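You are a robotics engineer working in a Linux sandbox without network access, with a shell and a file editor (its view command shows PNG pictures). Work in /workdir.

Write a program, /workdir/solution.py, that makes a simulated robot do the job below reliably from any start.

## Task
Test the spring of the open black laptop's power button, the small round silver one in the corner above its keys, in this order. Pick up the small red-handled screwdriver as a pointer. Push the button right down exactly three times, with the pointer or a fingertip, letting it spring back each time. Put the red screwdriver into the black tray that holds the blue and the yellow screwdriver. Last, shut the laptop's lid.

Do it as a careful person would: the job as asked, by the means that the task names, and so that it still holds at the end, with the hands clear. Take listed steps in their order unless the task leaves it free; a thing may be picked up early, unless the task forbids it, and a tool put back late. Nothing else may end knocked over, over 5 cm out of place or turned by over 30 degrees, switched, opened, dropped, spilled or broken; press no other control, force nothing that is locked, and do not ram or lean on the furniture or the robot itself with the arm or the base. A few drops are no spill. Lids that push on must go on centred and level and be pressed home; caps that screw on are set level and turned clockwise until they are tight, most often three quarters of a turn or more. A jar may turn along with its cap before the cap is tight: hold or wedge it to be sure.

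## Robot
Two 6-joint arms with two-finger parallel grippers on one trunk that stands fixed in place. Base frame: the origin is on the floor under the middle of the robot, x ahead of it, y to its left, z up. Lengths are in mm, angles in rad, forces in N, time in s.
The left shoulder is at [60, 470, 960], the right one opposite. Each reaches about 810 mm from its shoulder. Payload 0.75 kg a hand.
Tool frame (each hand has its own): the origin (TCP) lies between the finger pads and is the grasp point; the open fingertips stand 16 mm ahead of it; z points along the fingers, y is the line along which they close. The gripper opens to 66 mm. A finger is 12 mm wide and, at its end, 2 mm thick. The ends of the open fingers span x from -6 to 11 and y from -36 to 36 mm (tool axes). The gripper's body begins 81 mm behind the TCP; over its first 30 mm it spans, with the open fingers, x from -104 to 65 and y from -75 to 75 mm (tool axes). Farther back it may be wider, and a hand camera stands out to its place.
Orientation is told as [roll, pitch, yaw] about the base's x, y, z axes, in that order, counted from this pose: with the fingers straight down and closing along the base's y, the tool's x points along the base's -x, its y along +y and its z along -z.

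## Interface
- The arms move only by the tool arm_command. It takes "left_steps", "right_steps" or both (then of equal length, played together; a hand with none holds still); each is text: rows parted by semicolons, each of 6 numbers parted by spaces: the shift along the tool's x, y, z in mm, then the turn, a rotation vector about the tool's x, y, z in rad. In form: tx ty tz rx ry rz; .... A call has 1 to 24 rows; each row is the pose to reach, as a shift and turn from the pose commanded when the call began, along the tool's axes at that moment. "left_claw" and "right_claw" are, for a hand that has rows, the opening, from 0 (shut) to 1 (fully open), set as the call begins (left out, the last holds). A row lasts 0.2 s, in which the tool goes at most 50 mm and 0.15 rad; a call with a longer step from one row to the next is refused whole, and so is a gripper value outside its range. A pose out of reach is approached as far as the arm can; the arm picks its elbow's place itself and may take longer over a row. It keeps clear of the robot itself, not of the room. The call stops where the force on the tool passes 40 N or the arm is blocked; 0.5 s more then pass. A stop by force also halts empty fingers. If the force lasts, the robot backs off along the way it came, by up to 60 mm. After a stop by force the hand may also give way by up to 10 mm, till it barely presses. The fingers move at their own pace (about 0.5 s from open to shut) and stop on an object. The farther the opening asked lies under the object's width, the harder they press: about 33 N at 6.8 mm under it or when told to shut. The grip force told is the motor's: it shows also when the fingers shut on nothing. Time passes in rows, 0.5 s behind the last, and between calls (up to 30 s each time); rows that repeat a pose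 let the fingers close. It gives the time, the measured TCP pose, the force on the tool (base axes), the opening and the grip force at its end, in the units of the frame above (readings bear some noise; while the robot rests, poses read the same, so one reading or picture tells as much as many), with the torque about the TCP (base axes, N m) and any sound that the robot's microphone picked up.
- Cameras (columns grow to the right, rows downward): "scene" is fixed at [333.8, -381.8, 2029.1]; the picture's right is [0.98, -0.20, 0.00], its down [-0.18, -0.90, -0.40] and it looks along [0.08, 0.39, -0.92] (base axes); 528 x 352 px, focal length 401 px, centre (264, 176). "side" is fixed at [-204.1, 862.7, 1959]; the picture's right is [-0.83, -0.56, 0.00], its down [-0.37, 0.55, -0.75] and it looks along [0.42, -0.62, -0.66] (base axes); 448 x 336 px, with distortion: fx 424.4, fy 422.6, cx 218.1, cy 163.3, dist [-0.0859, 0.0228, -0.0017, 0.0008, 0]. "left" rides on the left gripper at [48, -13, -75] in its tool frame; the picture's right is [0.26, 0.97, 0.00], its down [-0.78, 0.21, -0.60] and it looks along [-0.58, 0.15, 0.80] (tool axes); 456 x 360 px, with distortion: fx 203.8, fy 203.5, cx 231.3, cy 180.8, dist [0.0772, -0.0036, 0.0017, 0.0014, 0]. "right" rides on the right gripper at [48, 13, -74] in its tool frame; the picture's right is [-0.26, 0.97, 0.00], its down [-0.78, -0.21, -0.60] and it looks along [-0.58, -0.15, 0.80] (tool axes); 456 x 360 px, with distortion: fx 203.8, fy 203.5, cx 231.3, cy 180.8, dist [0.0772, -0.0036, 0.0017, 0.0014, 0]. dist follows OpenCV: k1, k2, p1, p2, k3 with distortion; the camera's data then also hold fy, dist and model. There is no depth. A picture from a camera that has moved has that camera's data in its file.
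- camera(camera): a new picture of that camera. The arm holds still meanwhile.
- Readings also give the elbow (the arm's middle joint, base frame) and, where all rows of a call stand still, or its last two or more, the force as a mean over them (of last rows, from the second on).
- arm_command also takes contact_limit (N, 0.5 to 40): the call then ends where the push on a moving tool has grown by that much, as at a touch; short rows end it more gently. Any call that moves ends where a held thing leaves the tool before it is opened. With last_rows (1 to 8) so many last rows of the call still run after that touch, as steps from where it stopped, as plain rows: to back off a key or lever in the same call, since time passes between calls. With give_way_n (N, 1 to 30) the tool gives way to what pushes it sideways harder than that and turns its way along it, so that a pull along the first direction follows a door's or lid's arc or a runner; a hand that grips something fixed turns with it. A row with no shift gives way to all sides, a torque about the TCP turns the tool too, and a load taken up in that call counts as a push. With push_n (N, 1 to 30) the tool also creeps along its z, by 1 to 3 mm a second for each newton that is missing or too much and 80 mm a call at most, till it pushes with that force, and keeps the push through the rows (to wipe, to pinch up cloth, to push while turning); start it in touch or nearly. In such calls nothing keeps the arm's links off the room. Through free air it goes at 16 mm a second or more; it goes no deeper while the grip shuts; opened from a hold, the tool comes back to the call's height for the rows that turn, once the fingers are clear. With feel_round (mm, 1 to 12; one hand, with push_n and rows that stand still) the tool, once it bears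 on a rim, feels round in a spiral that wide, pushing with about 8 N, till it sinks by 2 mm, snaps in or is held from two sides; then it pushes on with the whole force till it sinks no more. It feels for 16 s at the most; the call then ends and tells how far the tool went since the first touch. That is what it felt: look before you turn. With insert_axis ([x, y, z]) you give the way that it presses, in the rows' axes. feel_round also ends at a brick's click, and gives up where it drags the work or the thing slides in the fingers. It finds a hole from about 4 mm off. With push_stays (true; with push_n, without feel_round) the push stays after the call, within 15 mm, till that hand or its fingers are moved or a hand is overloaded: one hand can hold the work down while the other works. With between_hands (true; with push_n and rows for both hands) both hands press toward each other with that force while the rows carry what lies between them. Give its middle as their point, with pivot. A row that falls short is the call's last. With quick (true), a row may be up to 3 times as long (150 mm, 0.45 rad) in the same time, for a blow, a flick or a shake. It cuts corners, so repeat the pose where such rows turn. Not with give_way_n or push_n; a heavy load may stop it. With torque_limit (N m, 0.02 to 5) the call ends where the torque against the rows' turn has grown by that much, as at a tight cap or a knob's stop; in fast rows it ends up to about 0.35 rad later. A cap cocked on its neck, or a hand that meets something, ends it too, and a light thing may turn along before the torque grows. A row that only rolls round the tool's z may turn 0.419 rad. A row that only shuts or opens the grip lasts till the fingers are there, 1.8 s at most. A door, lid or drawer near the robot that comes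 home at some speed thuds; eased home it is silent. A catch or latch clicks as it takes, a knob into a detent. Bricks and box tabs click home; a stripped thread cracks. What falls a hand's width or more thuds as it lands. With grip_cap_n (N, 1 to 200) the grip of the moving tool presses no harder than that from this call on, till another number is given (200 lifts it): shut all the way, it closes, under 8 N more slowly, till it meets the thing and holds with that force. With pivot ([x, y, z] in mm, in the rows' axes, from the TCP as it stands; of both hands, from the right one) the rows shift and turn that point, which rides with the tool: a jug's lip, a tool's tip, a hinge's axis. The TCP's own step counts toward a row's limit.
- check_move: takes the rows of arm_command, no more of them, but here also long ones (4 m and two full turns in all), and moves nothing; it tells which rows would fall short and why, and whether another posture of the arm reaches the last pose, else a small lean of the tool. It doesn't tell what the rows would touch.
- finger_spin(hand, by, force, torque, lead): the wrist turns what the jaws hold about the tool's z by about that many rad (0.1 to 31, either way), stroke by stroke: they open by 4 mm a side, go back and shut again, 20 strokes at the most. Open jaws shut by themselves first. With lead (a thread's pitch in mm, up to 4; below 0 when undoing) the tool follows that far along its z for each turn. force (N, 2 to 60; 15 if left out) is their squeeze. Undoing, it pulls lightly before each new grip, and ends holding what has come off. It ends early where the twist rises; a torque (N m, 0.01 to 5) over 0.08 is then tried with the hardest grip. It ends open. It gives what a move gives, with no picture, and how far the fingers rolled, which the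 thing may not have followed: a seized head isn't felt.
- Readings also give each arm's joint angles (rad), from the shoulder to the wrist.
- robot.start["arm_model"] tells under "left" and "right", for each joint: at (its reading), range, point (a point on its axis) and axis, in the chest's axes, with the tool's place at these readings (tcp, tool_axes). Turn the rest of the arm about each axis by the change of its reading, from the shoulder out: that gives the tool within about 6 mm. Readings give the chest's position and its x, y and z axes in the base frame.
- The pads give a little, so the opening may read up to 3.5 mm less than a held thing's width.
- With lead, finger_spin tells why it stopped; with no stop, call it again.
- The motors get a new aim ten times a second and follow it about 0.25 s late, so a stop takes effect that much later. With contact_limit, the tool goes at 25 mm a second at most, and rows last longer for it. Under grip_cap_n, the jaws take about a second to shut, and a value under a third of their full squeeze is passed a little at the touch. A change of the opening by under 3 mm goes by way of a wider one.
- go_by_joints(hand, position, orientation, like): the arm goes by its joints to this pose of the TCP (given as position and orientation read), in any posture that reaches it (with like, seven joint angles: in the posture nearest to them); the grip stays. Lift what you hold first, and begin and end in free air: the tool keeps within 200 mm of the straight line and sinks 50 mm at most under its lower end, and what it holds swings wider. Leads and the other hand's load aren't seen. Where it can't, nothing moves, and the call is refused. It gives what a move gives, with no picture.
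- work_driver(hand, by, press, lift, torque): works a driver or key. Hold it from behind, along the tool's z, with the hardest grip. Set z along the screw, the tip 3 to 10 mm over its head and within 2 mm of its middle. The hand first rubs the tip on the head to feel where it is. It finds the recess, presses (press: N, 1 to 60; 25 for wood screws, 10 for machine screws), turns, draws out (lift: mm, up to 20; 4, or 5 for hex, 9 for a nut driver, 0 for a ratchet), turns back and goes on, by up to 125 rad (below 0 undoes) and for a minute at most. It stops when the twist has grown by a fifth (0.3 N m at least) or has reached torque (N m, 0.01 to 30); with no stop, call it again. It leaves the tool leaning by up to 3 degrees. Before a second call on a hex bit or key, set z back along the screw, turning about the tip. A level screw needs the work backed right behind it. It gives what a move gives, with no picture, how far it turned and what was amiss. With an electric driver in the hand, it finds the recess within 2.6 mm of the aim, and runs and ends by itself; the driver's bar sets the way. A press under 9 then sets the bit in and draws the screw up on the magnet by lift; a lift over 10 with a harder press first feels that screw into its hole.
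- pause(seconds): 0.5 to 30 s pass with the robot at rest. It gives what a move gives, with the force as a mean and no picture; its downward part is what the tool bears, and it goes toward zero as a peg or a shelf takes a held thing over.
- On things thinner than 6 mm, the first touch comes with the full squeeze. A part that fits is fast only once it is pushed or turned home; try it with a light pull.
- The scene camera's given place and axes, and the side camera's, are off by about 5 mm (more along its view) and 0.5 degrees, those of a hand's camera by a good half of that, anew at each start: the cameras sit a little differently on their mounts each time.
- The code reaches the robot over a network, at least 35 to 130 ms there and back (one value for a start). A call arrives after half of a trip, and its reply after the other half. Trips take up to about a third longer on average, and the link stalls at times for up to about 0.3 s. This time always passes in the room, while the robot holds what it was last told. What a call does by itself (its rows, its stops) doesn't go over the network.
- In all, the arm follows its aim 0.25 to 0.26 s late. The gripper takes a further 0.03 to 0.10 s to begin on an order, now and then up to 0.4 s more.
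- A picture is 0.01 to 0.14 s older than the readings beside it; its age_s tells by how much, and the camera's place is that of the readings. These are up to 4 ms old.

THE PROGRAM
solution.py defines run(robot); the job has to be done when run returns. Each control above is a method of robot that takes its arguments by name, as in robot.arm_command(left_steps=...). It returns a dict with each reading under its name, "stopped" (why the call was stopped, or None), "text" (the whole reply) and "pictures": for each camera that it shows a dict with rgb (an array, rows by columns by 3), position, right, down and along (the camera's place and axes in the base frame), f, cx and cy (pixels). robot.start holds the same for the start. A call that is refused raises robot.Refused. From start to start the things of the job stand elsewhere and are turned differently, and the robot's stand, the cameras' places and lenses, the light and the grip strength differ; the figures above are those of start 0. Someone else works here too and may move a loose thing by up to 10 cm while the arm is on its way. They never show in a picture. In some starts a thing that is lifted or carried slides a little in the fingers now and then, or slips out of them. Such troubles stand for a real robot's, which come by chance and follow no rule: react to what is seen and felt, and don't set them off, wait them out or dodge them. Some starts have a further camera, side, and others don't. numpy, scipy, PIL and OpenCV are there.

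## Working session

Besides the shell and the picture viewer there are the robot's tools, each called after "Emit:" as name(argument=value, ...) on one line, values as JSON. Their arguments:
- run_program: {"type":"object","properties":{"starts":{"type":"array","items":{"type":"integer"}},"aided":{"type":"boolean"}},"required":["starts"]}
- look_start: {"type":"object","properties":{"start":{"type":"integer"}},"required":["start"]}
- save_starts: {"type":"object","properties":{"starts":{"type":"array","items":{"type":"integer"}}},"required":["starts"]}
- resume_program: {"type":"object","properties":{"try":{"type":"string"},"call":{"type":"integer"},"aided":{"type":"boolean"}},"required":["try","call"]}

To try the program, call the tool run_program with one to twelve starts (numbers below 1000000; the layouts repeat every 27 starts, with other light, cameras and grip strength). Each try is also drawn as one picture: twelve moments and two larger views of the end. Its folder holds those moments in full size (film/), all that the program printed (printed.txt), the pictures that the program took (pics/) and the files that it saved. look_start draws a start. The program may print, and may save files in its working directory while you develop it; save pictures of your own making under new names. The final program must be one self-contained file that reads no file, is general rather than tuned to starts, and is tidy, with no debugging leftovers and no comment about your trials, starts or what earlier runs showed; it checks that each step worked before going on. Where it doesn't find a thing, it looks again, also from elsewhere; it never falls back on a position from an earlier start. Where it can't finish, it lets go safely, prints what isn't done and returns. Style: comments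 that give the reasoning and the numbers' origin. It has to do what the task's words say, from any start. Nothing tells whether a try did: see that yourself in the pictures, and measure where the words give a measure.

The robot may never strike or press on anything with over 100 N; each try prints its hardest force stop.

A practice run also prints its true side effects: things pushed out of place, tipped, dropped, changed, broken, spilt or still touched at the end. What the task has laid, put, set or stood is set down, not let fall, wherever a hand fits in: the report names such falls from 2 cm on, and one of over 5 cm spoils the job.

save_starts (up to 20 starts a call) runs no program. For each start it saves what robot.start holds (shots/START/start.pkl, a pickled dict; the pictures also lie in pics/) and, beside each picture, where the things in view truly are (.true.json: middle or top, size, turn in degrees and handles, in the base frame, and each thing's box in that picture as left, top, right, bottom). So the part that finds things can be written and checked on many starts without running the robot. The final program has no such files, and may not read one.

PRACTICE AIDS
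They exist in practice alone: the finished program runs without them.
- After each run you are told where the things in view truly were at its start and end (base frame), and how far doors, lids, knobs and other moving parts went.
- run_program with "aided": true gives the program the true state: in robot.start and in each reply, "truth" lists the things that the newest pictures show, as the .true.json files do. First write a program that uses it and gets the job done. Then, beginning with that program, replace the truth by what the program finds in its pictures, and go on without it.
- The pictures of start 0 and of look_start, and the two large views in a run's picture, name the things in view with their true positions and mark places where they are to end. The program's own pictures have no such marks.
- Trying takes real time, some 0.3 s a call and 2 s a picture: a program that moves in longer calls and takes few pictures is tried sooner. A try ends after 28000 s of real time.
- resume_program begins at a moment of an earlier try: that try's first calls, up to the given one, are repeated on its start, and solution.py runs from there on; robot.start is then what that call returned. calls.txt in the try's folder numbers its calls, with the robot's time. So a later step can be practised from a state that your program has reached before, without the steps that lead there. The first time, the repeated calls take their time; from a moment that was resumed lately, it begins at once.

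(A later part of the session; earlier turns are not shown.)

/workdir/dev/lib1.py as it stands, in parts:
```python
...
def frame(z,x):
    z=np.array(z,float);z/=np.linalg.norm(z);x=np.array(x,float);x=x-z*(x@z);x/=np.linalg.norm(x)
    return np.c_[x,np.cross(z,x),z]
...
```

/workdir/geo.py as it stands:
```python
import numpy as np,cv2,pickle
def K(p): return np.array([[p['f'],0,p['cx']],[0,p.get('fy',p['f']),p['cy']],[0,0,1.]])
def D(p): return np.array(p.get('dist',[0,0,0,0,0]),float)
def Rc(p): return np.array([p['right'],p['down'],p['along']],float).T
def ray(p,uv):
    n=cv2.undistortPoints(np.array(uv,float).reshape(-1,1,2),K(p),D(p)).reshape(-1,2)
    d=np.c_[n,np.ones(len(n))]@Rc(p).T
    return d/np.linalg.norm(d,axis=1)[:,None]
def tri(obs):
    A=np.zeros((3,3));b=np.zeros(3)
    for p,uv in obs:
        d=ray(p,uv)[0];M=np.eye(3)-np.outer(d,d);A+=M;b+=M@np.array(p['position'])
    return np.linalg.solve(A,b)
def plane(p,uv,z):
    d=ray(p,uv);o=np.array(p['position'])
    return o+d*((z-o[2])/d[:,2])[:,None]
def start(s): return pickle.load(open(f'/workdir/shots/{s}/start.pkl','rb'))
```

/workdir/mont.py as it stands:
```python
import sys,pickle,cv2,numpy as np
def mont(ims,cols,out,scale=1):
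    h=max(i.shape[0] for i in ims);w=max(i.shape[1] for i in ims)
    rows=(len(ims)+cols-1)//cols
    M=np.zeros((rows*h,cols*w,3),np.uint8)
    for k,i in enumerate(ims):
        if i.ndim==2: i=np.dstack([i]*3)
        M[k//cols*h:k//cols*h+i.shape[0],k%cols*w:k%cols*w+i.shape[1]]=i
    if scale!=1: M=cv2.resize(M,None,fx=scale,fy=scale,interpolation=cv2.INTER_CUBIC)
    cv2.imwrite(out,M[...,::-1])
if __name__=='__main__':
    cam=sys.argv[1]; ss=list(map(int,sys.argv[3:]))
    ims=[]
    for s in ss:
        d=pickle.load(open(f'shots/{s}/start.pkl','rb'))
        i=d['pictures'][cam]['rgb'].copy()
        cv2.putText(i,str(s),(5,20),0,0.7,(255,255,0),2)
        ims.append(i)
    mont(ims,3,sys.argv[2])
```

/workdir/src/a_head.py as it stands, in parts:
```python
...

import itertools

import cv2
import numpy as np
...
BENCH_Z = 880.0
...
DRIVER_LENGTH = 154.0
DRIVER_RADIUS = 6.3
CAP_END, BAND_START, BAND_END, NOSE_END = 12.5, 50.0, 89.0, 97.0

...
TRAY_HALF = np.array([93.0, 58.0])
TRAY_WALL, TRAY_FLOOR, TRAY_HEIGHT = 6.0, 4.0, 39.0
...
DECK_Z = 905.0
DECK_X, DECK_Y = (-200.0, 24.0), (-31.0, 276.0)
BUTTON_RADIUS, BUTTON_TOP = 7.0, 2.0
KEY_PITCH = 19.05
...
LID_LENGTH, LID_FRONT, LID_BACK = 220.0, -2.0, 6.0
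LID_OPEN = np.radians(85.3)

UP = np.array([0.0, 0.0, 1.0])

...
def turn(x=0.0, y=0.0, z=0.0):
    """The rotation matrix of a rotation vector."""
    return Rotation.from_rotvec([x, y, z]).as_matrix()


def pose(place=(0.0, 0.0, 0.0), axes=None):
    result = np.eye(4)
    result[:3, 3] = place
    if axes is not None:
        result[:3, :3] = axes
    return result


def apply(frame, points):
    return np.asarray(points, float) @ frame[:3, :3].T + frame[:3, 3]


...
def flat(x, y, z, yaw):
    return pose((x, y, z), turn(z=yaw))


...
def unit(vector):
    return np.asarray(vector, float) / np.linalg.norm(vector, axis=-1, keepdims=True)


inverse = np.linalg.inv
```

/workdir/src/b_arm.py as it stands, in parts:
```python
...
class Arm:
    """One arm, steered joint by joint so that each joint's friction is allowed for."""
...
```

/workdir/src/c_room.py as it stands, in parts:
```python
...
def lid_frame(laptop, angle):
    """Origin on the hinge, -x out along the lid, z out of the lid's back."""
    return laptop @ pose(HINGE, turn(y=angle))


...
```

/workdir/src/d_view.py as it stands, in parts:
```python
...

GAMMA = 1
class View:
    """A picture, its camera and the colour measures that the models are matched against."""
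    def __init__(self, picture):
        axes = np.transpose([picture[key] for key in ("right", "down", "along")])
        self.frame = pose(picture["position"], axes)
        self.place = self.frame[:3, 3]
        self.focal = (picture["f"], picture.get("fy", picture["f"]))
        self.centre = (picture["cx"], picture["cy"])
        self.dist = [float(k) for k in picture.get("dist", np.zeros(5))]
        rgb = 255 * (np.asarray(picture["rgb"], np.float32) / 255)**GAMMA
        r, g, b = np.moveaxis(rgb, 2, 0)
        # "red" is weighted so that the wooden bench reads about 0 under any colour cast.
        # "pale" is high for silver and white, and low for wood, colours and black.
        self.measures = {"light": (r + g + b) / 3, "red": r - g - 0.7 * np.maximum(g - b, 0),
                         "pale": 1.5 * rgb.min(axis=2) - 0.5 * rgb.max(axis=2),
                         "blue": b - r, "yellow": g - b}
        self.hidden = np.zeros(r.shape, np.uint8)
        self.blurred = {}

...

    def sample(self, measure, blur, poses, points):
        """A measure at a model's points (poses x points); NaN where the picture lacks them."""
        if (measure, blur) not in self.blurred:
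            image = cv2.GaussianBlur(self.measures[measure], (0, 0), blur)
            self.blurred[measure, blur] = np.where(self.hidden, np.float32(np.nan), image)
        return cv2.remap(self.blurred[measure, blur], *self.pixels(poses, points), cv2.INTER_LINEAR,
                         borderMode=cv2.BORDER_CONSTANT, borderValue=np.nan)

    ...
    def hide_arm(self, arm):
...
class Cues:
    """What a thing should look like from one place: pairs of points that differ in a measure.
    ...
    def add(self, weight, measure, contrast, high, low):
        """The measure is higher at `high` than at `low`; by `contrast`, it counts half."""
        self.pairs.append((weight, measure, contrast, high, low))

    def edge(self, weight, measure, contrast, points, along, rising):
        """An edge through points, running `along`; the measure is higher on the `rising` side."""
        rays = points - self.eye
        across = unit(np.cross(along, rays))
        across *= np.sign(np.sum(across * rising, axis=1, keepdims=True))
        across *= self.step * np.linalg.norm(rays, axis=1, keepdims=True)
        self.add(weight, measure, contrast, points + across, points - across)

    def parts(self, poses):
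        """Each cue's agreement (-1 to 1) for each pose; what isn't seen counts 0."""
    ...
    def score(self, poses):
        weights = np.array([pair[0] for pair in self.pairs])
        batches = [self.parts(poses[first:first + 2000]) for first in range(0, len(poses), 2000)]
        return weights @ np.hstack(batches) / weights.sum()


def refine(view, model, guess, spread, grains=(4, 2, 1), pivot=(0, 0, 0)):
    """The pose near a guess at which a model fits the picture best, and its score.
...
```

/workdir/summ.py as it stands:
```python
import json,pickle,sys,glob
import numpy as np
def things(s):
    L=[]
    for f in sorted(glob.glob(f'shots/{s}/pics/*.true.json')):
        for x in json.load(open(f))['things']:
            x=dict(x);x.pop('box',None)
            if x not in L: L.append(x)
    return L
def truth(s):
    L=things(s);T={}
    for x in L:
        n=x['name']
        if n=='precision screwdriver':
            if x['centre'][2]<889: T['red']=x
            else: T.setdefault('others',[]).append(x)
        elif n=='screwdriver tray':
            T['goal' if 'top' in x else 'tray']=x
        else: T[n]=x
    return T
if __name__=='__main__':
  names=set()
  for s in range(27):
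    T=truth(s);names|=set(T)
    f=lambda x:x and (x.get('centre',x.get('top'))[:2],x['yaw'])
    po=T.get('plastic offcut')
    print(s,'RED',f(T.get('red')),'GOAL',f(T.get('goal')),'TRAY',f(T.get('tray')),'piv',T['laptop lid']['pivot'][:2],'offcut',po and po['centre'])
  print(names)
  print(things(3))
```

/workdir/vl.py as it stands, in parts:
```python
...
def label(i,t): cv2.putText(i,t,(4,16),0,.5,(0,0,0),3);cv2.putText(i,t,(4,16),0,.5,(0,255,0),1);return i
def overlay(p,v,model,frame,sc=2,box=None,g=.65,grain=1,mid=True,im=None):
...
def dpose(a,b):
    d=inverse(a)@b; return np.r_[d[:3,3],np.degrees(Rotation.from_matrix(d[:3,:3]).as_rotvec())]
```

View /workdir/v/a.png

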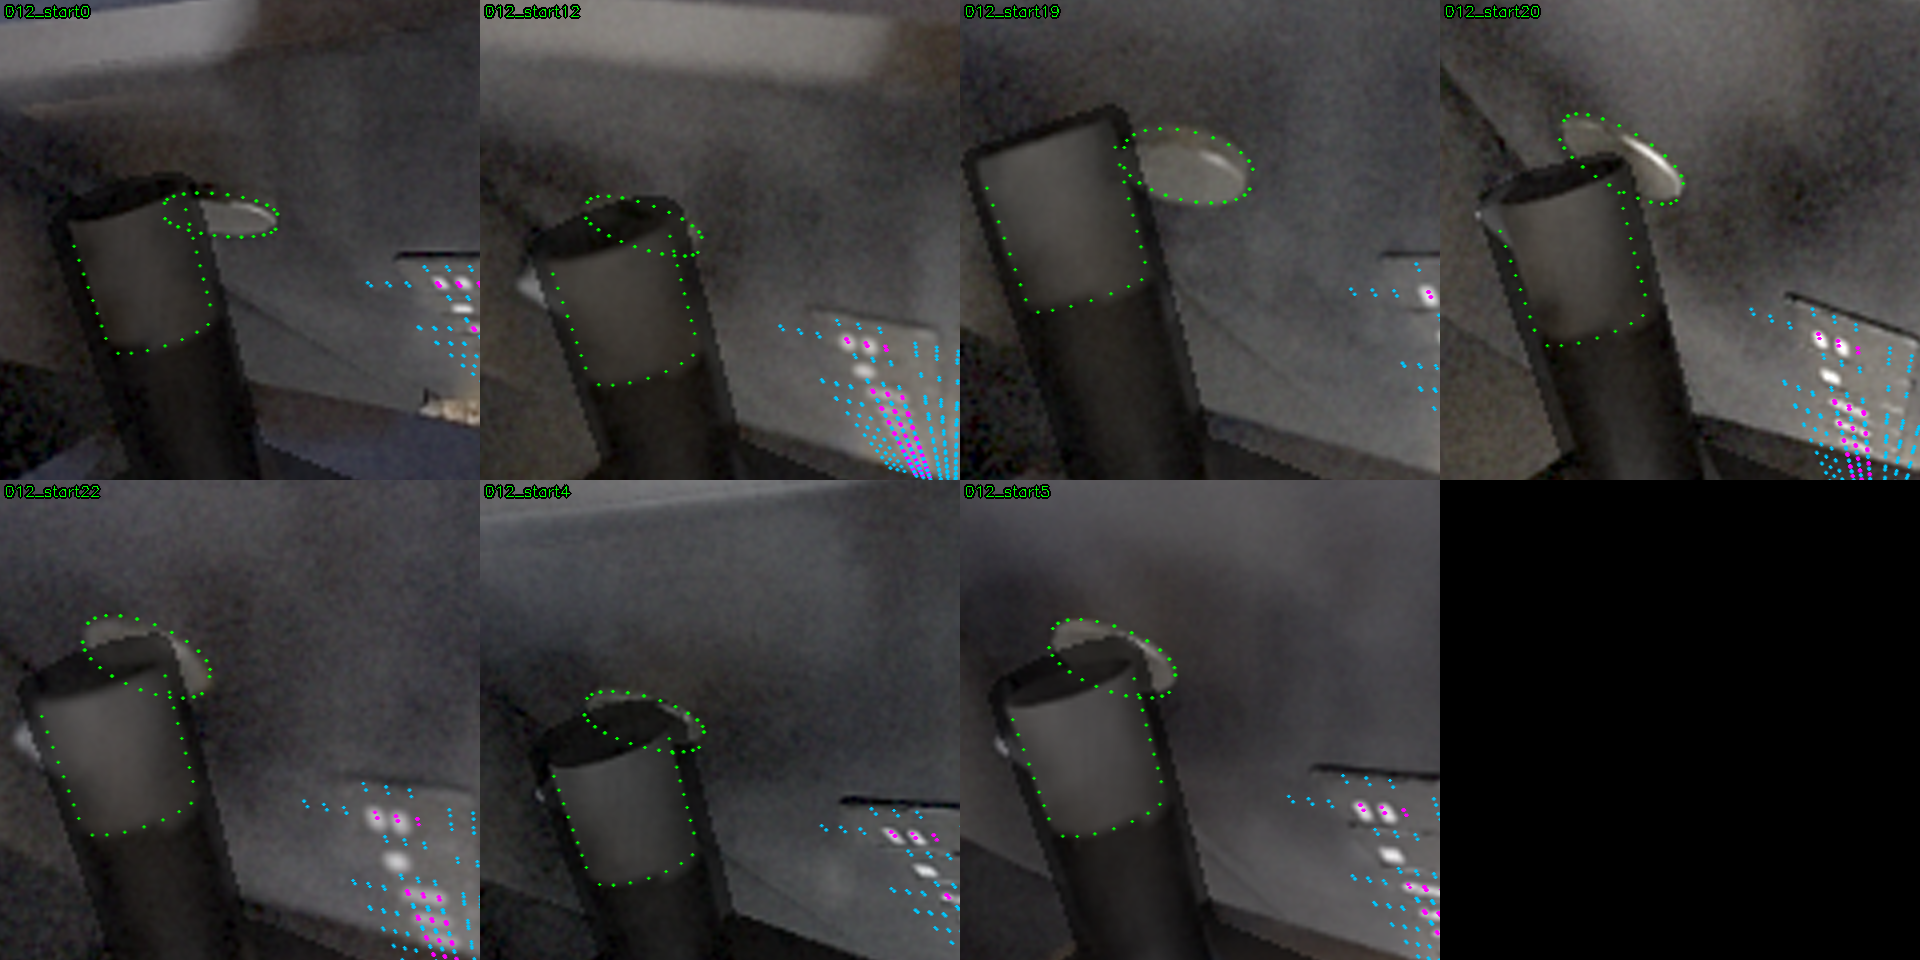

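```bash
cd /workdir && python - <<'E'
s=open('src/d_view.py').read()
s=s.replace("GAMMA = 1\n","").replace('''rgb = 255 * (np.asarray(picture["rgb"], np.float32) / 255)**GAMMA''','''rgb = np.asarray(picture["rgb"], np.float32)''')
s+='''

def search(view, thing, area):
    """The best fit of a level thing anywhere in an area ((x, y) lowest, (x, y) highest)."""
    middle = pose(thing.middle)
    tile = np.arange(-50, 50, thing.step) + thing.step / 2
    shifts = np.array([pose((x, y, 0)) for x in tile for y in tile])
    finds = []
    # Tile by tile, since a thing looks different from near by and from far off.
    for x, y in itertools.product(*(np.arange(low + 50, high + 50, 100) for low, high in zip(*area))):
        if not view.shows((x, y, thing.height), margin=50):
            continue
        grain = max(1, round(0.8 * thing.step / view.pixel_size((x, y, thing.height))))
        best = []
        for yaw in np.radians(thing.yaws):
            centred = flat(x, y, thing.height, yaw) @ inverse(middle)
            scores = Cues(view, thing.model, centred, grain).score(shifts @ centred)
            best.append((scores.max(), shifts[scores.argmax()] @ centred, grain))
        finds.append(max(best, key=lambda find: find[0]))
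    finds.sort(key=lambda find: -find[0])
    # A hand camera may be tilted by some degrees against its reading, a fixed one hardly.
    tilt = 3 if view.place[2] < 1500 else 0.5
    fits = [refine(view, thing.model, frame, (thing.step, thing.step, 3 * tilt, tilt, tilt, 5),
                   (grain, (grain + 1) / 2, 1), thing.middle) for _, frame, grain in finds[:3]]
    return max(fits, key=lambda fit: fit[1], default=(None, 0))
'''
s=s.replace('''    def sample(self''','''    def pixel_size(self, point):
        """The width (mm) that one pixel covers at a point."""
        return np.linalg.norm(point - self.place) / self.focal[0]

    def shows(self, point, margin):
        """Whether any of the bench within `margin` of a point is in the picture."""
        around = [(x, y, 0) for x in (-margin, 0, margin) for y in (-margin, 0, margin)]
        return not np.isnan(self.sample("light", 0.7, pose(point)[None], around)).all()

    def sample(self''')
open('src/d_view.py','w').write(s)
s=open('src/a_head.py').read()
s=s.replace("import itertools\n","import itertools\nfrom collections import namedtuple\n")
s=s.replace("""DRIVER_RADIUS = 6.3
CAP_END, BAND_START, BAND_END, NOSE_END = 12.5, 50.0, 89.0, 97.0""","""DRIVER_RADIUS, CAP_RADIUS, SHAFT_RADIUS = 6.3, 5.9, 1.6
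CAP_END, BAND_START, BAND_END, NOSE_END = 12.2, 50.3, 89.0, 97.0""")
s=s.replace("BUTTON_RADIUS, BUTTON_TOP = 7.0, 2.0","BUTTON_RADIUS, BUTTON_TOP = 6.1, 2.0").replace("UP = np.array([0.0, 0.0, 1.0])","X_AXIS, Y_AXIS, UP = np.eye(3)")
open('src/a_head.py','w').write(s)
E
cat > src/d2_models.py <<'E'


# ----------------------------------------------------------------------------
# What the things look like
# ----------------------------------------------------------------------------
def driver_model(cues, on_bench=True):
    """A silver cap, a black grip, a red band and a bright shaft."""
    facing = unit(cues.eye * (0, 1, 1))
    side = np.cross(X_AXIS, facing)

    def flanks(first, last, radius, sign=1):
        outward = np.repeat([side, -side], 8, axis=0)
        stations = np.tile(np.linspace(first, last, 8), 2)
        return np.outer(stations, X_AXIS) + radius * outward, X_AXIS, -sign * outward

    def ring(station, radius, sign=1):
        angles = np.linspace(-0.9, 0.9, 7)
        outward = np.outer(np.cos(angles), facing) + np.outer(np.sin(angles), side)
        return station * X_AXIS + radius * outward, np.cross(X_AXIS, outward), sign * X_AXIS

    cues.edge(3, "red", 25, *flanks(BAND_START + 3, BAND_END - 5, DRIVER_RADIUS))
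    cues.edge(1, "red", 25, *ring(BAND_START, DRIVER_RADIUS))
    cues.edge(1, "red", 25, *ring(BAND_END, DRIVER_RADIUS, -1))
    cues.edge(1, "light", 30, *ring(CAP_END, DRIVER_RADIUS, -1))
    cues.edge(1 if on_bench else 3, "pale", 20, *flanks(2, CAP_END - 1, CAP_RADIUS))
    if on_bench:
        cues.edge(2, "light", 30, *flanks(CAP_END + 3, BAND_START - 3, DRIVER_RADIUS, -1))
    else:
        cues.edge(1, "pale", 20, *flanks(NOSE_END + 6, DRIVER_LENGTH - 10, SHAFT_RADIUS))
        cues.edge(1, "pale", 20, *ring(DRIVER_LENGTH - 2, 0.3, -1))


def held_model(cues):
    driver_model(cues, on_bench=False)


def box_outline(eye, frame, low, high):
    """A box's outline as seen from the eye: points on it, its directions, the ways out."""
    eye, bounds, points, along, outward = apply(inverse(frame), eye), np.array([low, high]), [], [], []
    for run, (a, b) in enumerate(((1, 2), (0, 2), (0, 1))):
        for i, j in itertools.product((0, 1), repeat=2):
            out = np.zeros(3)
            out[[a, b]] = 2 * i - 1, 2 * j - 1
            # An edge is on the outline where just one of its two faces is turned to the eye.
            if (out[a] * (eye[a] - bounds[i, a]) > 0) != (out[b] * (eye[b] - bounds[j, b]) > 0):
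                for share in np.arange(low[run] + 6, high[run] - 5, 14):
                    point = np.full(3, share, float)
                    point[[a, b]] = bounds[i, a], bounds[j, b]
                    points.append(point)
                    along.append(np.eye(3)[run])
                    outward.append(out)
    return apply(frame, points), along @ frame[:3, :3].T, outward @ frame[:3, :3].T


def tray_model(cues):
    """A black box on the lighter bench, its walls darker than its rim."""
    (x, y), wall = TRAY_HALF, TRAY_WALL
    cues.edge(3, "light", 30, *box_outline(cues.eye, pose(), (-x, -y, 0), (x, y, TRAY_HEIGHT)))
    rim = box_outline(1e4 * UP, pose(), (wall - x, wall - y, TRAY_HEIGHT - 0.1), (x - wall, y - wall, TRAY_HEIGHT))
    cues.edge(1, "light", 15, *rim)


# The keys' letters, row by row from the right; "-" and "'" lie off the lattice.
LETTERS = np.delete([(-20.2 - 19.15 * row, 34.3 + KEY_PITCH * column - 5.05 * row, 1.2)
                     for row in range(4) for column in range(2 * (row == 3), 12)], [1, 25], axis=0)


def keys_model(cues):
    """White letters on black keys, and beside them the round button, lighter than the deck."""
    marks = LETTERS
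    if cues.step * np.linalg.norm(cues.eye) < 1.5:
        # Where a letter covers many pixels it takes several probes; near ones count double.
        near = np.vstack([LETTERS, LETTERS[LETTERS[:, 1] < 100]])
        marks = np.vstack([near + (x, y, 0) for x in (-2.7, 0, 2.7) for y in (-1, 1)])
    for axis in (X_AXIS, Y_AXIS):
        between = axis * KEY_PITCH / 2
        cues.add(1, "light", 40, np.vstack([marks, marks]), np.vstack([marks + between, marks - between]))
    angles = np.arange(24) * np.pi / 12
    outward = np.column_stack([np.cos(angles), np.sin(angles), 0 * angles])
    rim = BUTTON_RADIUS * outward + np.outer(np.where(outward @ cues.eye < 0, 1.8, 0.7), UP)
    cues.edge(0.5, "light", 10, rim, np.cross(UP, outward), -outward)
    cues.edge(0.5, "yellow", 6, rim, np.cross(UP, outward), -outward)


def laptop_model(cues):
    keys_model(cues)
    cues.add(0.7, "light", 15, LETTERS, LETTERS * (1, 1, 0) - 85 * X_AXIS)
    cues.edge(2, "light", 30, *box_outline(cues.eye, pose(), *BASE_BOX))
    cues.edge(2, "light", 30, *box_outline(cues.eye, lid_frame(pose(), LID_OPEN), *LID_BOX))

BASE_BOX = (DECK_X[0], DECK_Y[0], -22), (DECK_X[1], DECK_Y[1], 0)
LID_BOX = (-LID_LENGTH, DECK_Y[0], LID_FRONT), (0, DECK_Y[1], LID_BACK)

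Thing = namedtuple("Thing", "name model height middle yaws step enough")
DRIVER = Thing("the red screwdriver", driver_model, BENCH_Z + DRIVER_RADIUS, (45, 0, 0), range(0, 360, 12), 6.25, 0.35)
TRAY = Thing("the tray", tray_model, BENCH_Z, (0, 0, 0), range(-90, 90, 10), 10, 0.35)
LAPTOP = Thing("the laptop", laptop_model, DECK_Z, (-50, 123, 0), range(-40, 41, 5), 12.5, 0.25)
WORK_AREA = (300, -700), (800, 400)
E
cat > t8.py <<'E'
from vl import *
from summ import truth
from geo import start
import vl
class L_: pass
def truths(s):
    T=truth(s);out={}
    if 'red' in T:
        x=T['red'];y=np.radians(x['yaw']);e=np.array([-np.sin(y),np.cos(y),0]);out['D']=flat(*(np.array(x['centre'])+77*e)[:2],BENCH_Z+DRIVER_RADIUS,y-np.pi/2)
    piv=T['laptop lid']['pivot'];out['L']=flat(piv[0]-10.6,piv[1]-123.7,DECK_Z,np.radians(3.6))
    if 'goal' in T: out['T']=flat(*T['goal']['top'][:2],BENCH_Z,np.radians(T['goal']['yaw']-3.4+90))
    return out
def fixed(s,cam):
    d=start(s)
    if cam not in d['pictures']: return None,None
    p=d['pictures'][cam];v=View(p);l=L_();l.reading=d
    for side in('left','right'): v.hide_arm(Arm(l,side))
    return p,v
if __name__=='__main__':
  key=sys.argv[1];thing=dict(D=DRIVER,T=TRAY,L=LAPTOP)[key];ims=[]
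  for s in eval(sys.argv[2]):
    line=''
    for cam in('scene','side'):
        p,v=fixed(s,cam)
        if p is None: continue
        t0=time.time();f,sc=search(v,thing,WORK_AREA);t=time.time()-t0;g=truths(s).get(key)
        if g is None or f is None: line+=f' {cam} {sc:.2f} no truth';continue
        if key=='T' and (inverse(g)@f)[0,0]<0: f=f@pose(axes=turn(z=np.pi))
        e=dpose(g,f);bad=np.linalg.norm(e[:2])>25 or abs(e[5])>8
        line+=f" | {cam} {sc:.2f} {'BAD' if bad else '   '} {e[[0,1,2,5]].round().astype(int)} {Cues(v,thing.model,f,1).parts(f[None])[:,0] if bad or len(sys.argv)>3 else ''}"
        if bad: ims.append(label(overlay(p,v,thing.model,f,1.2),f'{s} {cam}'))
    print(s,line,'%.1fs'%t,flush=True)
  if ims: mont(ims[:12],3,f'v/{key}.png')
E
export OMP_NUM_THREADS=1 OPENBLAS_NUM_THREADS=1; (python t8.py D "range(40)" > v/D.txt 2>&1 &) ; python t8.py T "range(40)" > v/T.txt 2>&1; sleep 20; cat v/D.txt v/T.txt
```

```text
0  | scene 0.69     [5 5 0 0]  | side 0.60     [ -9 -10   0   0]  2.4s
1  | scene 0.66     [ 5 19  0 -1]  | side 0.56     [ 4 -3  0 -1]  2.4s
2  | scene 0.68     [  4 -11   0   0]  | side 0.41 BAD [357 239   0 111] [ 0.38  0.41 -0.18  0.69  0.66  0.47] 2.3s
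3  | scene 0.66     [1 1 0 0]  | side 0.45 BAD [277  12   0  55] [0.49 0.44 0.45 0.48 0.52 0.34] 2.6s
4  | scene 0.64     [ -4 -10   0   0]  | side 0.68     [-3  6  0  0]  2.3s
5  | scene 0.63     [-8 12  0 -1]  | side 0.52     [3 2 0 0]  2.3s
6  | scene 0.72     [ 6 -9  0  1]  | side 0.61     [ 9  5  0 -2]  2.5s
7  | scene 0.65     [-6 19  0  0]  | side 0.48     [ 5 11  0 -5]  2.9s
8  | scene 0.70     [-11   7   0   0]  | side 0.39 BAD [-205 -204    0  -61] [0.32 0.01 0.59 0.62 0.55 0.4 ] 2.7s
9  | scene 0.66     [10 13  0 -1]  | side 0.54     [-2 -5  0  0]  2.4s
10  | scene 0.67     [7 4 0 0]  | side 0.59     [14  5  0  0]  3.2s
11  | scene 0.65     [15 -1  0  1]  | side 0.39 BAD [405 202   0 117] [ 0.3   0.37 -0.15  0.68  0.67  0.5 ] 3.9s
12  | scene 0.64     [1 5 0 0]  | side 0.42 BAD [-181  160    0 -152] [ 0.36  0.35 -0.11  0.7   0.48  0.63] 3.6s
13  | scene 0.71     [ -4 -14   0  -1]  | side 0.61     [0 1 0 2]  2.6s
14  | scene 0.67     [ 5 13  0  0]  | side 0.62     [-12  -8   0   1]  2.5s
15  | scene 0.69     [ -3 -11   0   0]  | side 0.38 BAD [-154 -660    0   -4] [0.12 0.04 0.32 0.72 0.66 0.65] 2.6s
16  | scene 0.68     [7 3 0 0]  | side 0.61     [-15  -2   0   3]  2.5s
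17  | scene 0.73     [ -6 -10   0   1]  | side 0.45 BAD [133  -1   0 179] [ 0.68  0.45  0.47 -0.01  0.46  0.31] 2.5s
18  | scene 0.68     [-3 -2  0  0]  | side 0.43 BAD [-228 -154    1  -20] [0.45 0.47 0.5  0.59 0.07 0.44] 3.3s
19  | scene 0.65     [-3 13  0  0]  | side 0.42     [ -1 -13   0   7]  4.8s
20  | scene 0.67     [-17  14   0  -1]  | side 0.66     [-10   5   0   0]  3.8s
21  | scene 0.68     [ -2 -18   0   1]  | side 0.40 BAD [296 127   0 121] [0.28 0.28 0.25 0.67 0.64 0.46] 3.9s
22  | scene 0.73     [2 2 0 0]  | side 0.63     [-13   5   0   1]  4.6s
0  | scene 0.62     [ 8 -2 -1  0]  | side 0.68     [-10   1   0   0]  1.1s
1  | scene 0.64     [-11  14   0   0]  | side 0.56     [ 5 -1  0  0]  1.1s
2  | scene 0.29 BAD [-144  -77    0   22] [0.3  0.21] | side 0.39 BAD [ -41 -608    0  -25] [0.34 0.45] 1.1s
3  | scene 0.56     [ 0 -2  0  0]  | side 0.46 BAD [-181  478    0   75] [0.42 0.59] 1.1s
4  | scene 0.38 BAD [-228  516    0  -86] [0.39 0.34] | side 0.63     [ 1  6 -1  0]  1.4s
5  | scene 0.49     [-7 11  0  0]  | side 0.64     [1 0 0 1]  1.7s
6  | scene 0.59     [-11   0  -1   0]  | side 0.67     [-4 -8  0  0]  1.7s
7  | scene 0.57     [18 -3  0  0]  | side 0.61     [  4 -10   0   0]  1.9s
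8  | scene 0.53     [14 -2 -1  0]  | side 0.31 BAD [ 76 269   0  41] [0.32 0.3 ] 1.3s
9  | scene 0.57     [-14  -5   0   0]  | side 0.33 BAD [145 581   0  52] [0.33 0.36] 1.2s
10  | scene 0.55     [ 5 -4  0  0]  | side 0.65     [ 8 -9  0  0]  1.1s
11  | scene 0.61     [12  3  0  1]  | side 0.33 BAD [175 541   0 -44] [0.3  0.45] 1.2s
12  | scene 0.62     [ 4 -3  0  0]  | side 0.63     [-3  4  0 -1]  1.2s
13  | scene 0.56     [12 -3  0 -1]  | side 0.36 BAD [-421 -457    0   25] [0.34 0.4 ] 1.2s
14  | scene 0.56     [-13  -1   0   0]  | side 0.68     [11 -7  0  0]  1.7s
15  | scene 0.61     [ 5 10  0  0]  | side 0.43 BAD [ 262 -408    0   84] [0.4  0.52] 1.5s
16  | scene 0.32 BAD [-64 222  -1 -82] [0.29 0.4 ] | side 0.49 BAD [ 352 -414    0  -86] [0.47 0.55] 1.3s
17  | scene 0.41 BAD [-372 -404    0  -13] [0.39 0.41] | side 0.54 BAD [-304  441    0   83] [0.53 0.57] 1.3s
18  | scene 0.56     [-1 -5  0 -1]  | side 0.39 BAD [-344 -384    0   89] [0.35 0.56] 1.2s
19  | scene 0.62     [ -1 -12   0   0]  | side 0.43 BAD [ 338 -393    0   87] [0.41 0.34] 2.0s
20  | scene 0.61     [  4 -18   0   0]  | side 0.74     [ 1 -4  0  0]  1.1s
21  | scene 0.44     [ 14 -15  -1   0]  | side 0.35 BAD [  8 567   0  71] [0.32 0.44] 1.5s
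22  | scene 0.40 BAD [ 75 352   0  87] [0.45 0.25] | side 0.36 BAD [383 601   0  42] [0.36 0.33] 1.4s
23  | scene 0.39     [-24  -1   0   0]  | side 0.34 BAD [-208 -584    0   52] [0.35 0.29] 1.4s
24  | scene 0.59     [-3 -3  0  0]  | side 0.37 BAD [-467  121    0  -60] [0.37 0.49] 1.5s
25  | scene 0.63     [-9  0 -1 -1]  | side 0.37 BAD [ 371 -347    0  -79] [0.34 0.46] 1.5s
26  | scene 0.60     [ 0 -5  0  0]  | side 0.40 BAD [ 332 -397    1  -88] [0.41 0.4 ] 1.4s
27  | scene 0.57     [-3 -5  0  0]  | side 0.61     [ 3 -6 -1  0]  1.0s
28  | scene 0.58     [-6  7  0  0]  | side 0.35 BAD [130 540  -1  47] [0.34 0.39] 1.1s
29  | scene 0.51     [-15   2   0   0]  | side 0.35 BAD [  26 -649    0   76] [0.35 0.34] 1.0s
30  | scene 0.57     [-2 10  0 -1]  | side 0.58     [3 0 0 0]  2.1s
31  | scene 0.61     [4 6 0 0]  | side 0.46 BAD [ 16  -7  -2 -22] [0.47 0.45] 2.0s
32  | scene 0.52     [ 4 -6  1  0]  | side 0.64     [ 2  2 -1  0]  1.9s
33  | scene 0.54     [ 8 -6  0  0]  | side 0.63     [-4  0  0  0]  2.0s
34  | scene 0.60     [ 1 -5  0  0]  | side 0.61     [-2 -6  0  0]  2.1s
35  | scene 0.57     [-3 -2 -1  0]  | side 0.57     [5 0 0 0]  2.1s
36  | scene 0.62     [16 11  0  1]  | side 0.65     [-9  8  0  0]  2.1s
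37  | scene 0.57     [-5 -1 -1  0]  | side 0.70     [11 -1  0  0]  2.3s
38  | scene 0.61     [-5  4  0  0]  | side 0.67     [5 1 0 0]  1.9s
39  | scene 0.62     [11 -1  0  0]  | side 0.35 BAD [552 189   0  53] [0.29 0.43] 1.9s
```

```bash
cd /workdir && cat dev/press1.py; head -30 runs/014_start4/notes.txt | cut -c1-200; sed -n 24,40p v/D.txt; export OMP_NUM_THREADS=1 OPENBLAS_NUM_THREADS=1; (python t8.py L "range(20)" > v/L1.txt 2>&1 &) ; python t8.py L "range(20,40)" > v/L2.txt 2>&1; sleep 8; cat v/L1.txt v/L2.txt
```

```text
def run(robot):
    robot.start.setdefault("arm_model", ARM_MODEL)
    link=Link(Spy(robot)); arm=Arm(link,"right")
    arm.stroke(-2)
    arm.aim=arm.joints
    def btn(): return [t.get('now') for t in link.reading.get('truth',[]) if 'power' in t['name']]
    link.call("camera",camera="right")
    contact=None; extra=0; out=[]
    for k in range(30):
        c0=link.clicks
        if contact is not None:
            arm.stroke(contact-4-(arm.tool[2,3]-arm.held_up()),step=6.0)
        for _ in range(5):
            if link.clicks>c0: break
            arm.stroke(-4,step=4.1)
        c1=link.clicks; h=arm.held_up(); b=btn(); contact=arm.tool[2,3]
        if k%10==9: link.call("camera",camera="right")
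        slack = h + arm.lever * (LEAD_RISING[1] - LEAD_FALLING[1])
        arm.stroke(slack+12,step=60)
        note(k,c1-c0,link.clicks-c1,h,b,contact,arm.tool[:3,3])
        out.append("%d%d"%(c1-c0,link.clicks-c1))
    print(" ".join(out))
    pickle.dump(LOG, open("log.pkl", "wb"))
[5]    !! None ['heard: click']
[6] 0 1 0 2.71 [1.1] 937.50 [519.4 -14.1 945.6]
[7]    !! None ['heard: click']
[8] 1 1 0 4.71 [1.1] 937.50 [519.1 -15.1 946.6]
[9]    !! None ['heard: click']
[10] 2 1 0 3.79 [0.7] 938.00 [519.3 -15.  946. ]
[12]    !! None ['heard: click']
[13] 3 1 0 5.51 [1.1] 937.40 [519.5 -14.2 946.1]
[14]    !! None ['heard: click']
[15] 4 1 0 4.28 [1.1] 937.40 [519.5 -14.4 945.9]
[16]    !! None ['heard: click']
[17] 5 1 0 3.11 [1.1] 937.40 [519.5 -13.9 948.2]
[18]    !! None ['heard: click']
[19] 6 1 0 3.56 [1.1] 937.40 [519.6 -14.3 946. ]
[20]    !! None ['heard: click']
[21] 7 1 0 3.19 [1.1] 937.40 [520.1 -13.5 943.2]
[22]    !! None ['heard: click']
[23] 8 1 0 3.55 [1.1] 937.50 [520.1 -13.2 945.2]
[24]    !! None ['heard: click']
[26] 9 1 0 3.25 [1.1] 937.50 [520.3 -14.  944. ]
[27]    !! None ['heard: click']
[28] 10 1 0 5.70 [1.1] 937.60 [520.7 -14.7 947.5]
[29]    !! None ['heard: click']
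[30] 11 1 0 5.74 [1.1] 937.40 [520.  -14.4 948.7]
[31]    !! None ['heard: click']
[32] 12 1 0 3.53 [1.1] 937.20 [520.  -14.5 943.7]
[33]    !! None ['heard: click']
[34] 13 1 0 3.24 [1.1] 937.40 [520.1 -13.7 944.3]
[35]    !! None ['heard: click']
[36] 14 1 0 3.77 [1.1] 937.10 [520.1 -14.5 947. ]
23  | scene 0.69     [-1  2  0 -1]  | side 0.40 BAD [ 438 -117    0  131] [0.34 0.42 0.5  0.58 0.2  0.41] 2.8s
24  | scene 0.68     [-6  1  0  0]  | side 0.58     [-8 -8  0  0]  3.2s
25  | scene 0.69     [-9 -3  0 -1]  | side 0.39 BAD [  7 203   0 120] [0.23 0.05 0.45 0.71 0.71 0.46] 2.5s
26  | scene 0.64     [-8  2  0 -1]  | side 0.67     [-3  7  0 -1]  2.6s
27  | scene 0.71     [ 0 -5  0  0]  | side 0.66     [ 7 -3  0  1]  2.6s
28  | scene 0.70     [ 2 10  0 -1]  | side 0.37 BAD [432  88   1 167] [0.37 0.28 0.45 0.55 0.06 0.41] 2.1s
29  | scene 0.68     [  9 -14   0   0]  | side 0.58     [-3  3  0 -1]  1.8s
30  | scene 0.66     [12  0  0 -1]  | side 0.66     [-1 -4  0  0]  2.2s
31  | scene 0.68     [0 8 0 0]  | side 0.41 BAD [-263  400    0  -75] [ 0.33 -0.18  0.3   0.65  0.76  0.61] 2.2s
32  | scene 0.68     [ 4 -4  0 -1]  | side 0.65     [6 4 0 0]  2.5s
33  | scene 0.70     [ 0 12  0  1]  | side 0.68     [ 0 -3  0  0]  2.4s
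34  | scene 0.67     [4 5 0 0]  | side 0.57     [ 2  5  0 -2]  2.7s
35  | scene 0.67     [ 3 -1  0  1]  | side 0.43 BAD [-154 -204    0 -105] [0.52 0.11 0.31 0.64 0.53 0.35] 2.6s
36  | scene 0.66     [-12 -19   0   0]  | side 0.44 BAD [  21 -401    0  -14] [ 0.4   0.34 -0.11  0.73  0.59  0.59] 2.2s
37  | scene 0.72     [-4 -2  0  0]  | side 0.64     [7 9 0 0]  2.7s
38  | scene 0.67     [-3  4  0  1]  | side 0.48     [ 6  3  0 -1]  2.1s
39  | scene 0.69     [-2 11  0  0]  | side 0.34 BAD [-484  333    0   49] [0.18 0.12 0.15 0.63 0.74 0.45] 1.9s
0  | scene 0.22 BAD [  -4 -164   -1  -33] [ 0.   -0.02  0.83  0.83  0.68  0.06  0.13] | side 0.16 BAD [ 105 -384   -1  -44] [0.03 0.04 0.4  0.28 0.69 0.09 0.06] 2.6s
1  | scene 0.20 BAD [ -29 -181    0   14] [0.01 0.03 0.7  0.85 0.6  0.08 0.06] | side 0.36     [5 1 0 1]  3.6s
2  | scene 0.20 BAD [160 -38  -1 -10] [ 0.01 -0.    0.46  0.34  0.64  0.13  0.23] | side 0.37     [ 7 -5  0  1]  3.4s
3  | scene 0.18 BAD [ -37 -134    0   20] [ 0.02 -0.01  0.66  0.84  0.74  0.02  0.05] | side 0.37     [-5  1  0  0]  2.7s
4  | scene 0.17 BAD [-187 -401    0   -3] [ 0.    0.    0.08 -0.01 -0.09  0.29  0.4 ] | side 0.24 BAD [219 -28   0 -14] [0.06 0.03 0.58 0.56 0.85 0.13 0.18] 3.0s
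5  | scene 0.19 BAD [   2 -191    1  -33] [ 0.03  0.04  0.77  0.85  0.48 -0.01  0.14] | side 0.19 BAD [315 119   0  13] [0.04 0.02 0.56 0.6  0.85 0.06 0.06] 2.5s
6  | scene 0.18 BAD [  90 -161    0  -21] [0.04 0.01 0.44 0.21 0.6  0.09 0.19] | side 0.17 BAD [ 344 -125    0   37] [ 0.   -0.01  0.25  0.59  0.63  0.18  0.04] 3.8s
7  | scene 0.18 BAD [  16 -206    0  -34] [ 0.03  0.02  0.72  0.7   0.42 -0.01  0.17] | side 0.19 BAD [ -21 -214    0   12] [0.03 0.03 0.78 0.74 0.52 0.06 0.09] 3.4s
8  | scene 0.20 BAD [ -12 -239    0   -4] [ 0.   -0.01  0.78  0.8   0.4   0.1   0.14] | side 0.19 BAD [215 106   0  -8] [0.06 0.02 0.62 0.55 0.83 0.05 0.07] 3.4s
9  | scene 0.17 BAD [143   3   0   2] [ 0.   -0.    0.22  0.13  0.71  0.14  0.17] | side 0.41     [4 7 0 0]  3.2s
10  | scene 0.17 BAD [  10 -208    1   16] [0.03 0.03 0.78 0.83 0.42 0.05 0.05] | side 0.18 BAD [ -17 -205    0   22] [0.01 0.01 0.84 0.69 0.56 0.08 0.03] 2.7s
11  | scene 0.17 BAD [-158 -318    0   -2] [ 0.    0.01  0.11  0.05 -0.23  0.36  0.32] | side 0.34     [ 4  2  0 -1]  3.8s
12  | scene 0.19 BAD [  15 -274    0   17] [ 0.01 -0.02  0.83  0.81  0.58  0.07  0.04] | side 0.19 BAD [  -2 -276    0   19] [ 0.03 -0.01  0.81  0.84  0.61  0.01  0.09] 4.3s
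13  | scene 0.20 BAD [144   2   0   2] [0.01 0.01 0.43 0.32 0.82 0.15 0.14] | side 0.37     [ 2  3 -1  0]  2.7s
14  | scene 0.17 BAD [ 151 -151    0   -3] [0.03 0.04 0.56 0.3  0.62 0.12 0.08] | side 0.14 BAD [-159 -174   -1  -14] [ 0.   -0.01  0.58  0.41  0.48 -0.01  0.12] 2.8s
15  | scene 0.19 BAD [   7 -227    1   15] [0.02 0.01 0.78 0.78 0.52 0.1  0.05] | side 0.31     [-12   6   0   0]  2.6s
16  | scene 0.19 BAD [149 -24  -1  -3] [-0.   -0.    0.34  0.37  0.68  0.09  0.23] | side 0.21 BAD [258   4   0 -19] [0.   0.05 0.52 0.7  0.84 0.07 0.12] 4.1s
17  | scene 0.23 BAD [117  35  -1  -5] [0.02 0.02 0.59 0.71 0.86 0.13 0.12] | side 0.21 BAD [311 118   0  -8] [-0.01  0.02  0.51  0.6   0.75  0.14  0.11] 2.6s
18  | scene 0.20 BAD [149  13  -1   4] [0.03 0.01 0.24 0.38 0.91 0.13 0.12] | side 0.37     [9 9 0 0]  4.1s
19  | scene 0.20 BAD [155   0   1   3] [0.01 0.02 0.2  0.05 0.84 0.14 0.25] | side 0.23 BAD [237  59   0 -22] [0.04 0.04 0.74 0.8  0.77 0.11 0.08] 2.5s
20  | scene 0.19 BAD [  11 -235   -1   22] [0.02 0.01 0.84 0.82 0.53 0.06 0.04] | side 0.16 BAD [ -21 -213    0   23] [ 0.01 -0.02  0.85  0.77  0.53  0.02 -0.  ] 2.4s
21  | scene 0.39     [ -1 -14   2   0]  | side 0.20 BAD [223 115   0 -17] [0.05 0.04 0.62 0.72 0.74 0.03 0.09] 3.8s
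22  | scene 0.20 BAD [150 -36   0  -9] [-0.    0.    0.47  0.34  0.71  0.1   0.22] | side 0.36     [ 8 10 -1  0]  2.6s
23  | scene 0.19 BAD [149   0   0   1] [0.02 0.01 0.21 0.16 0.82 0.15 0.19] | side 0.18 BAD [232  18   0 -41] [0.02 0.01 0.59 0.72 0.75 0.04 0.04] 3.5s
24  | scene 0.17 BAD [362  45   0  27] [0.06 0.08 0.7  0.76 0.24 0.05 0.1 ] | side 0.17 BAD [316 128   0   0] [-0.03 -0.01  0.38  0.45  0.71  0.08  0.15] 2.8s
25  | scene 0.22 BAD [ -36 -204    0    9] [0.02 0.   0.72 0.85 0.64 0.08 0.12] | side 0.34     [9 2 0 0]  2.6s
26  | scene 0.19 BAD [  -6 -220    0   14] [0.05 0.04 0.81 0.83 0.52 0.05 0.06] | side 0.36     [-6 -4 -1  0]  2.6s
27  | scene 0.19 BAD [ 145 -141    1   -7] [ 0.01 -0.    0.86  0.36  0.48  0.15  0.12] | side 0.18 BAD [257  27  -1 -12] [ 0.01  0.05  0.39  0.75  0.82 -0.02  0.12] 3.1s
28  | scene 0.20 BAD [ -25 -192    0  -43] [0.04 0.04 0.66 0.84 0.42 0.09 0.13] | side 0.31     [-12   2   0   0]  2.8s
29  | scene 0.17 BAD [164  -3   0   2] [0.02 0.01 0.26 0.29 0.77 0.16 0.09] | side 0.19 BAD [245  23   0 -38] [0.03 0.01 0.62 0.53 0.81 0.08 0.04] 2.5s
30  | scene 0.16 BAD [184  46   1  15] [0.01 0.01 0.15 0.39 0.79 0.06 0.13] | side 0.20 BAD [250  29   0  -2] [ 0.02 -0.01  0.53  0.6   0.78  0.06  0.13] 3.1s
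31  | scene 0.21 BAD [158 -21  -1  -5] [-0.01 -0.01  0.49  0.45  0.8   0.1   0.18] | side 0.21 BAD [201 158   0  32] [0.06 0.01 0.5  0.75 0.9  0.12 0.05] 3.9s
32  | scene 0.19 BAD [  13 -212    0    6] [0.04 0.05 0.81 0.87 0.06 0.07 0.16] | side 0.29     [-20  -5   1  -2]  2.3s
33  | scene 0.16 BAD [364  32   0  20] [0.09 0.17 0.58 0.77 0.16 0.02 0.09] | side 0.42     [-2  1  1  1]  2.5s
34  | scene 0.19 BAD [ -12 -205    0   24] [0.05 0.07 0.76 0.83 0.58 0.05 0.03] | side 0.40     [-1 -3 -1  0]  2.9s
35  | scene 0.20 BAD [ -53 -238    0    5] [0.01 0.   0.79 0.78 0.67 0.06 0.07] | side 0.20 BAD [ -34 -241    0   11] [0.02 0.01 0.67 0.83 0.82 0.04 0.04] 3.0s
36  | scene 0.21 BAD [172 -14   0  -4] [-0.   -0.01  0.54  0.48  0.71  0.1   0.19] | side 0.19 BAD [-156  -39    0  -13] [ 0.   -0.01  0.63  0.38  0.65  0.04  0.21] 4.5s
37  | scene 0.19 BAD [143 -30   0  -8] [0.02 0.01 0.52 0.25 0.88 0.1  0.13] | side 0.17 BAD [ 296 -175    0  -10] [0.04 0.02 0.32 0.63 0.75 0.05 0.07] 3.1s
38  | scene 0.17 BAD [147  11   0   2] [0.01 0.01 0.29 0.22 0.89 0.11 0.11] | side 0.41     [8 1 0 0]  3.0s
39  | scene 0.18 BAD [  18 -269    0   17] [-0.01 -0.03  0.83  0.87  0.59  0.05  0.03] | side 0.17 BAD [312 201   0 -43] [ 0.01 -0.01  0.83  0.71  0.55  0.02  0.05] 2.3s
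```

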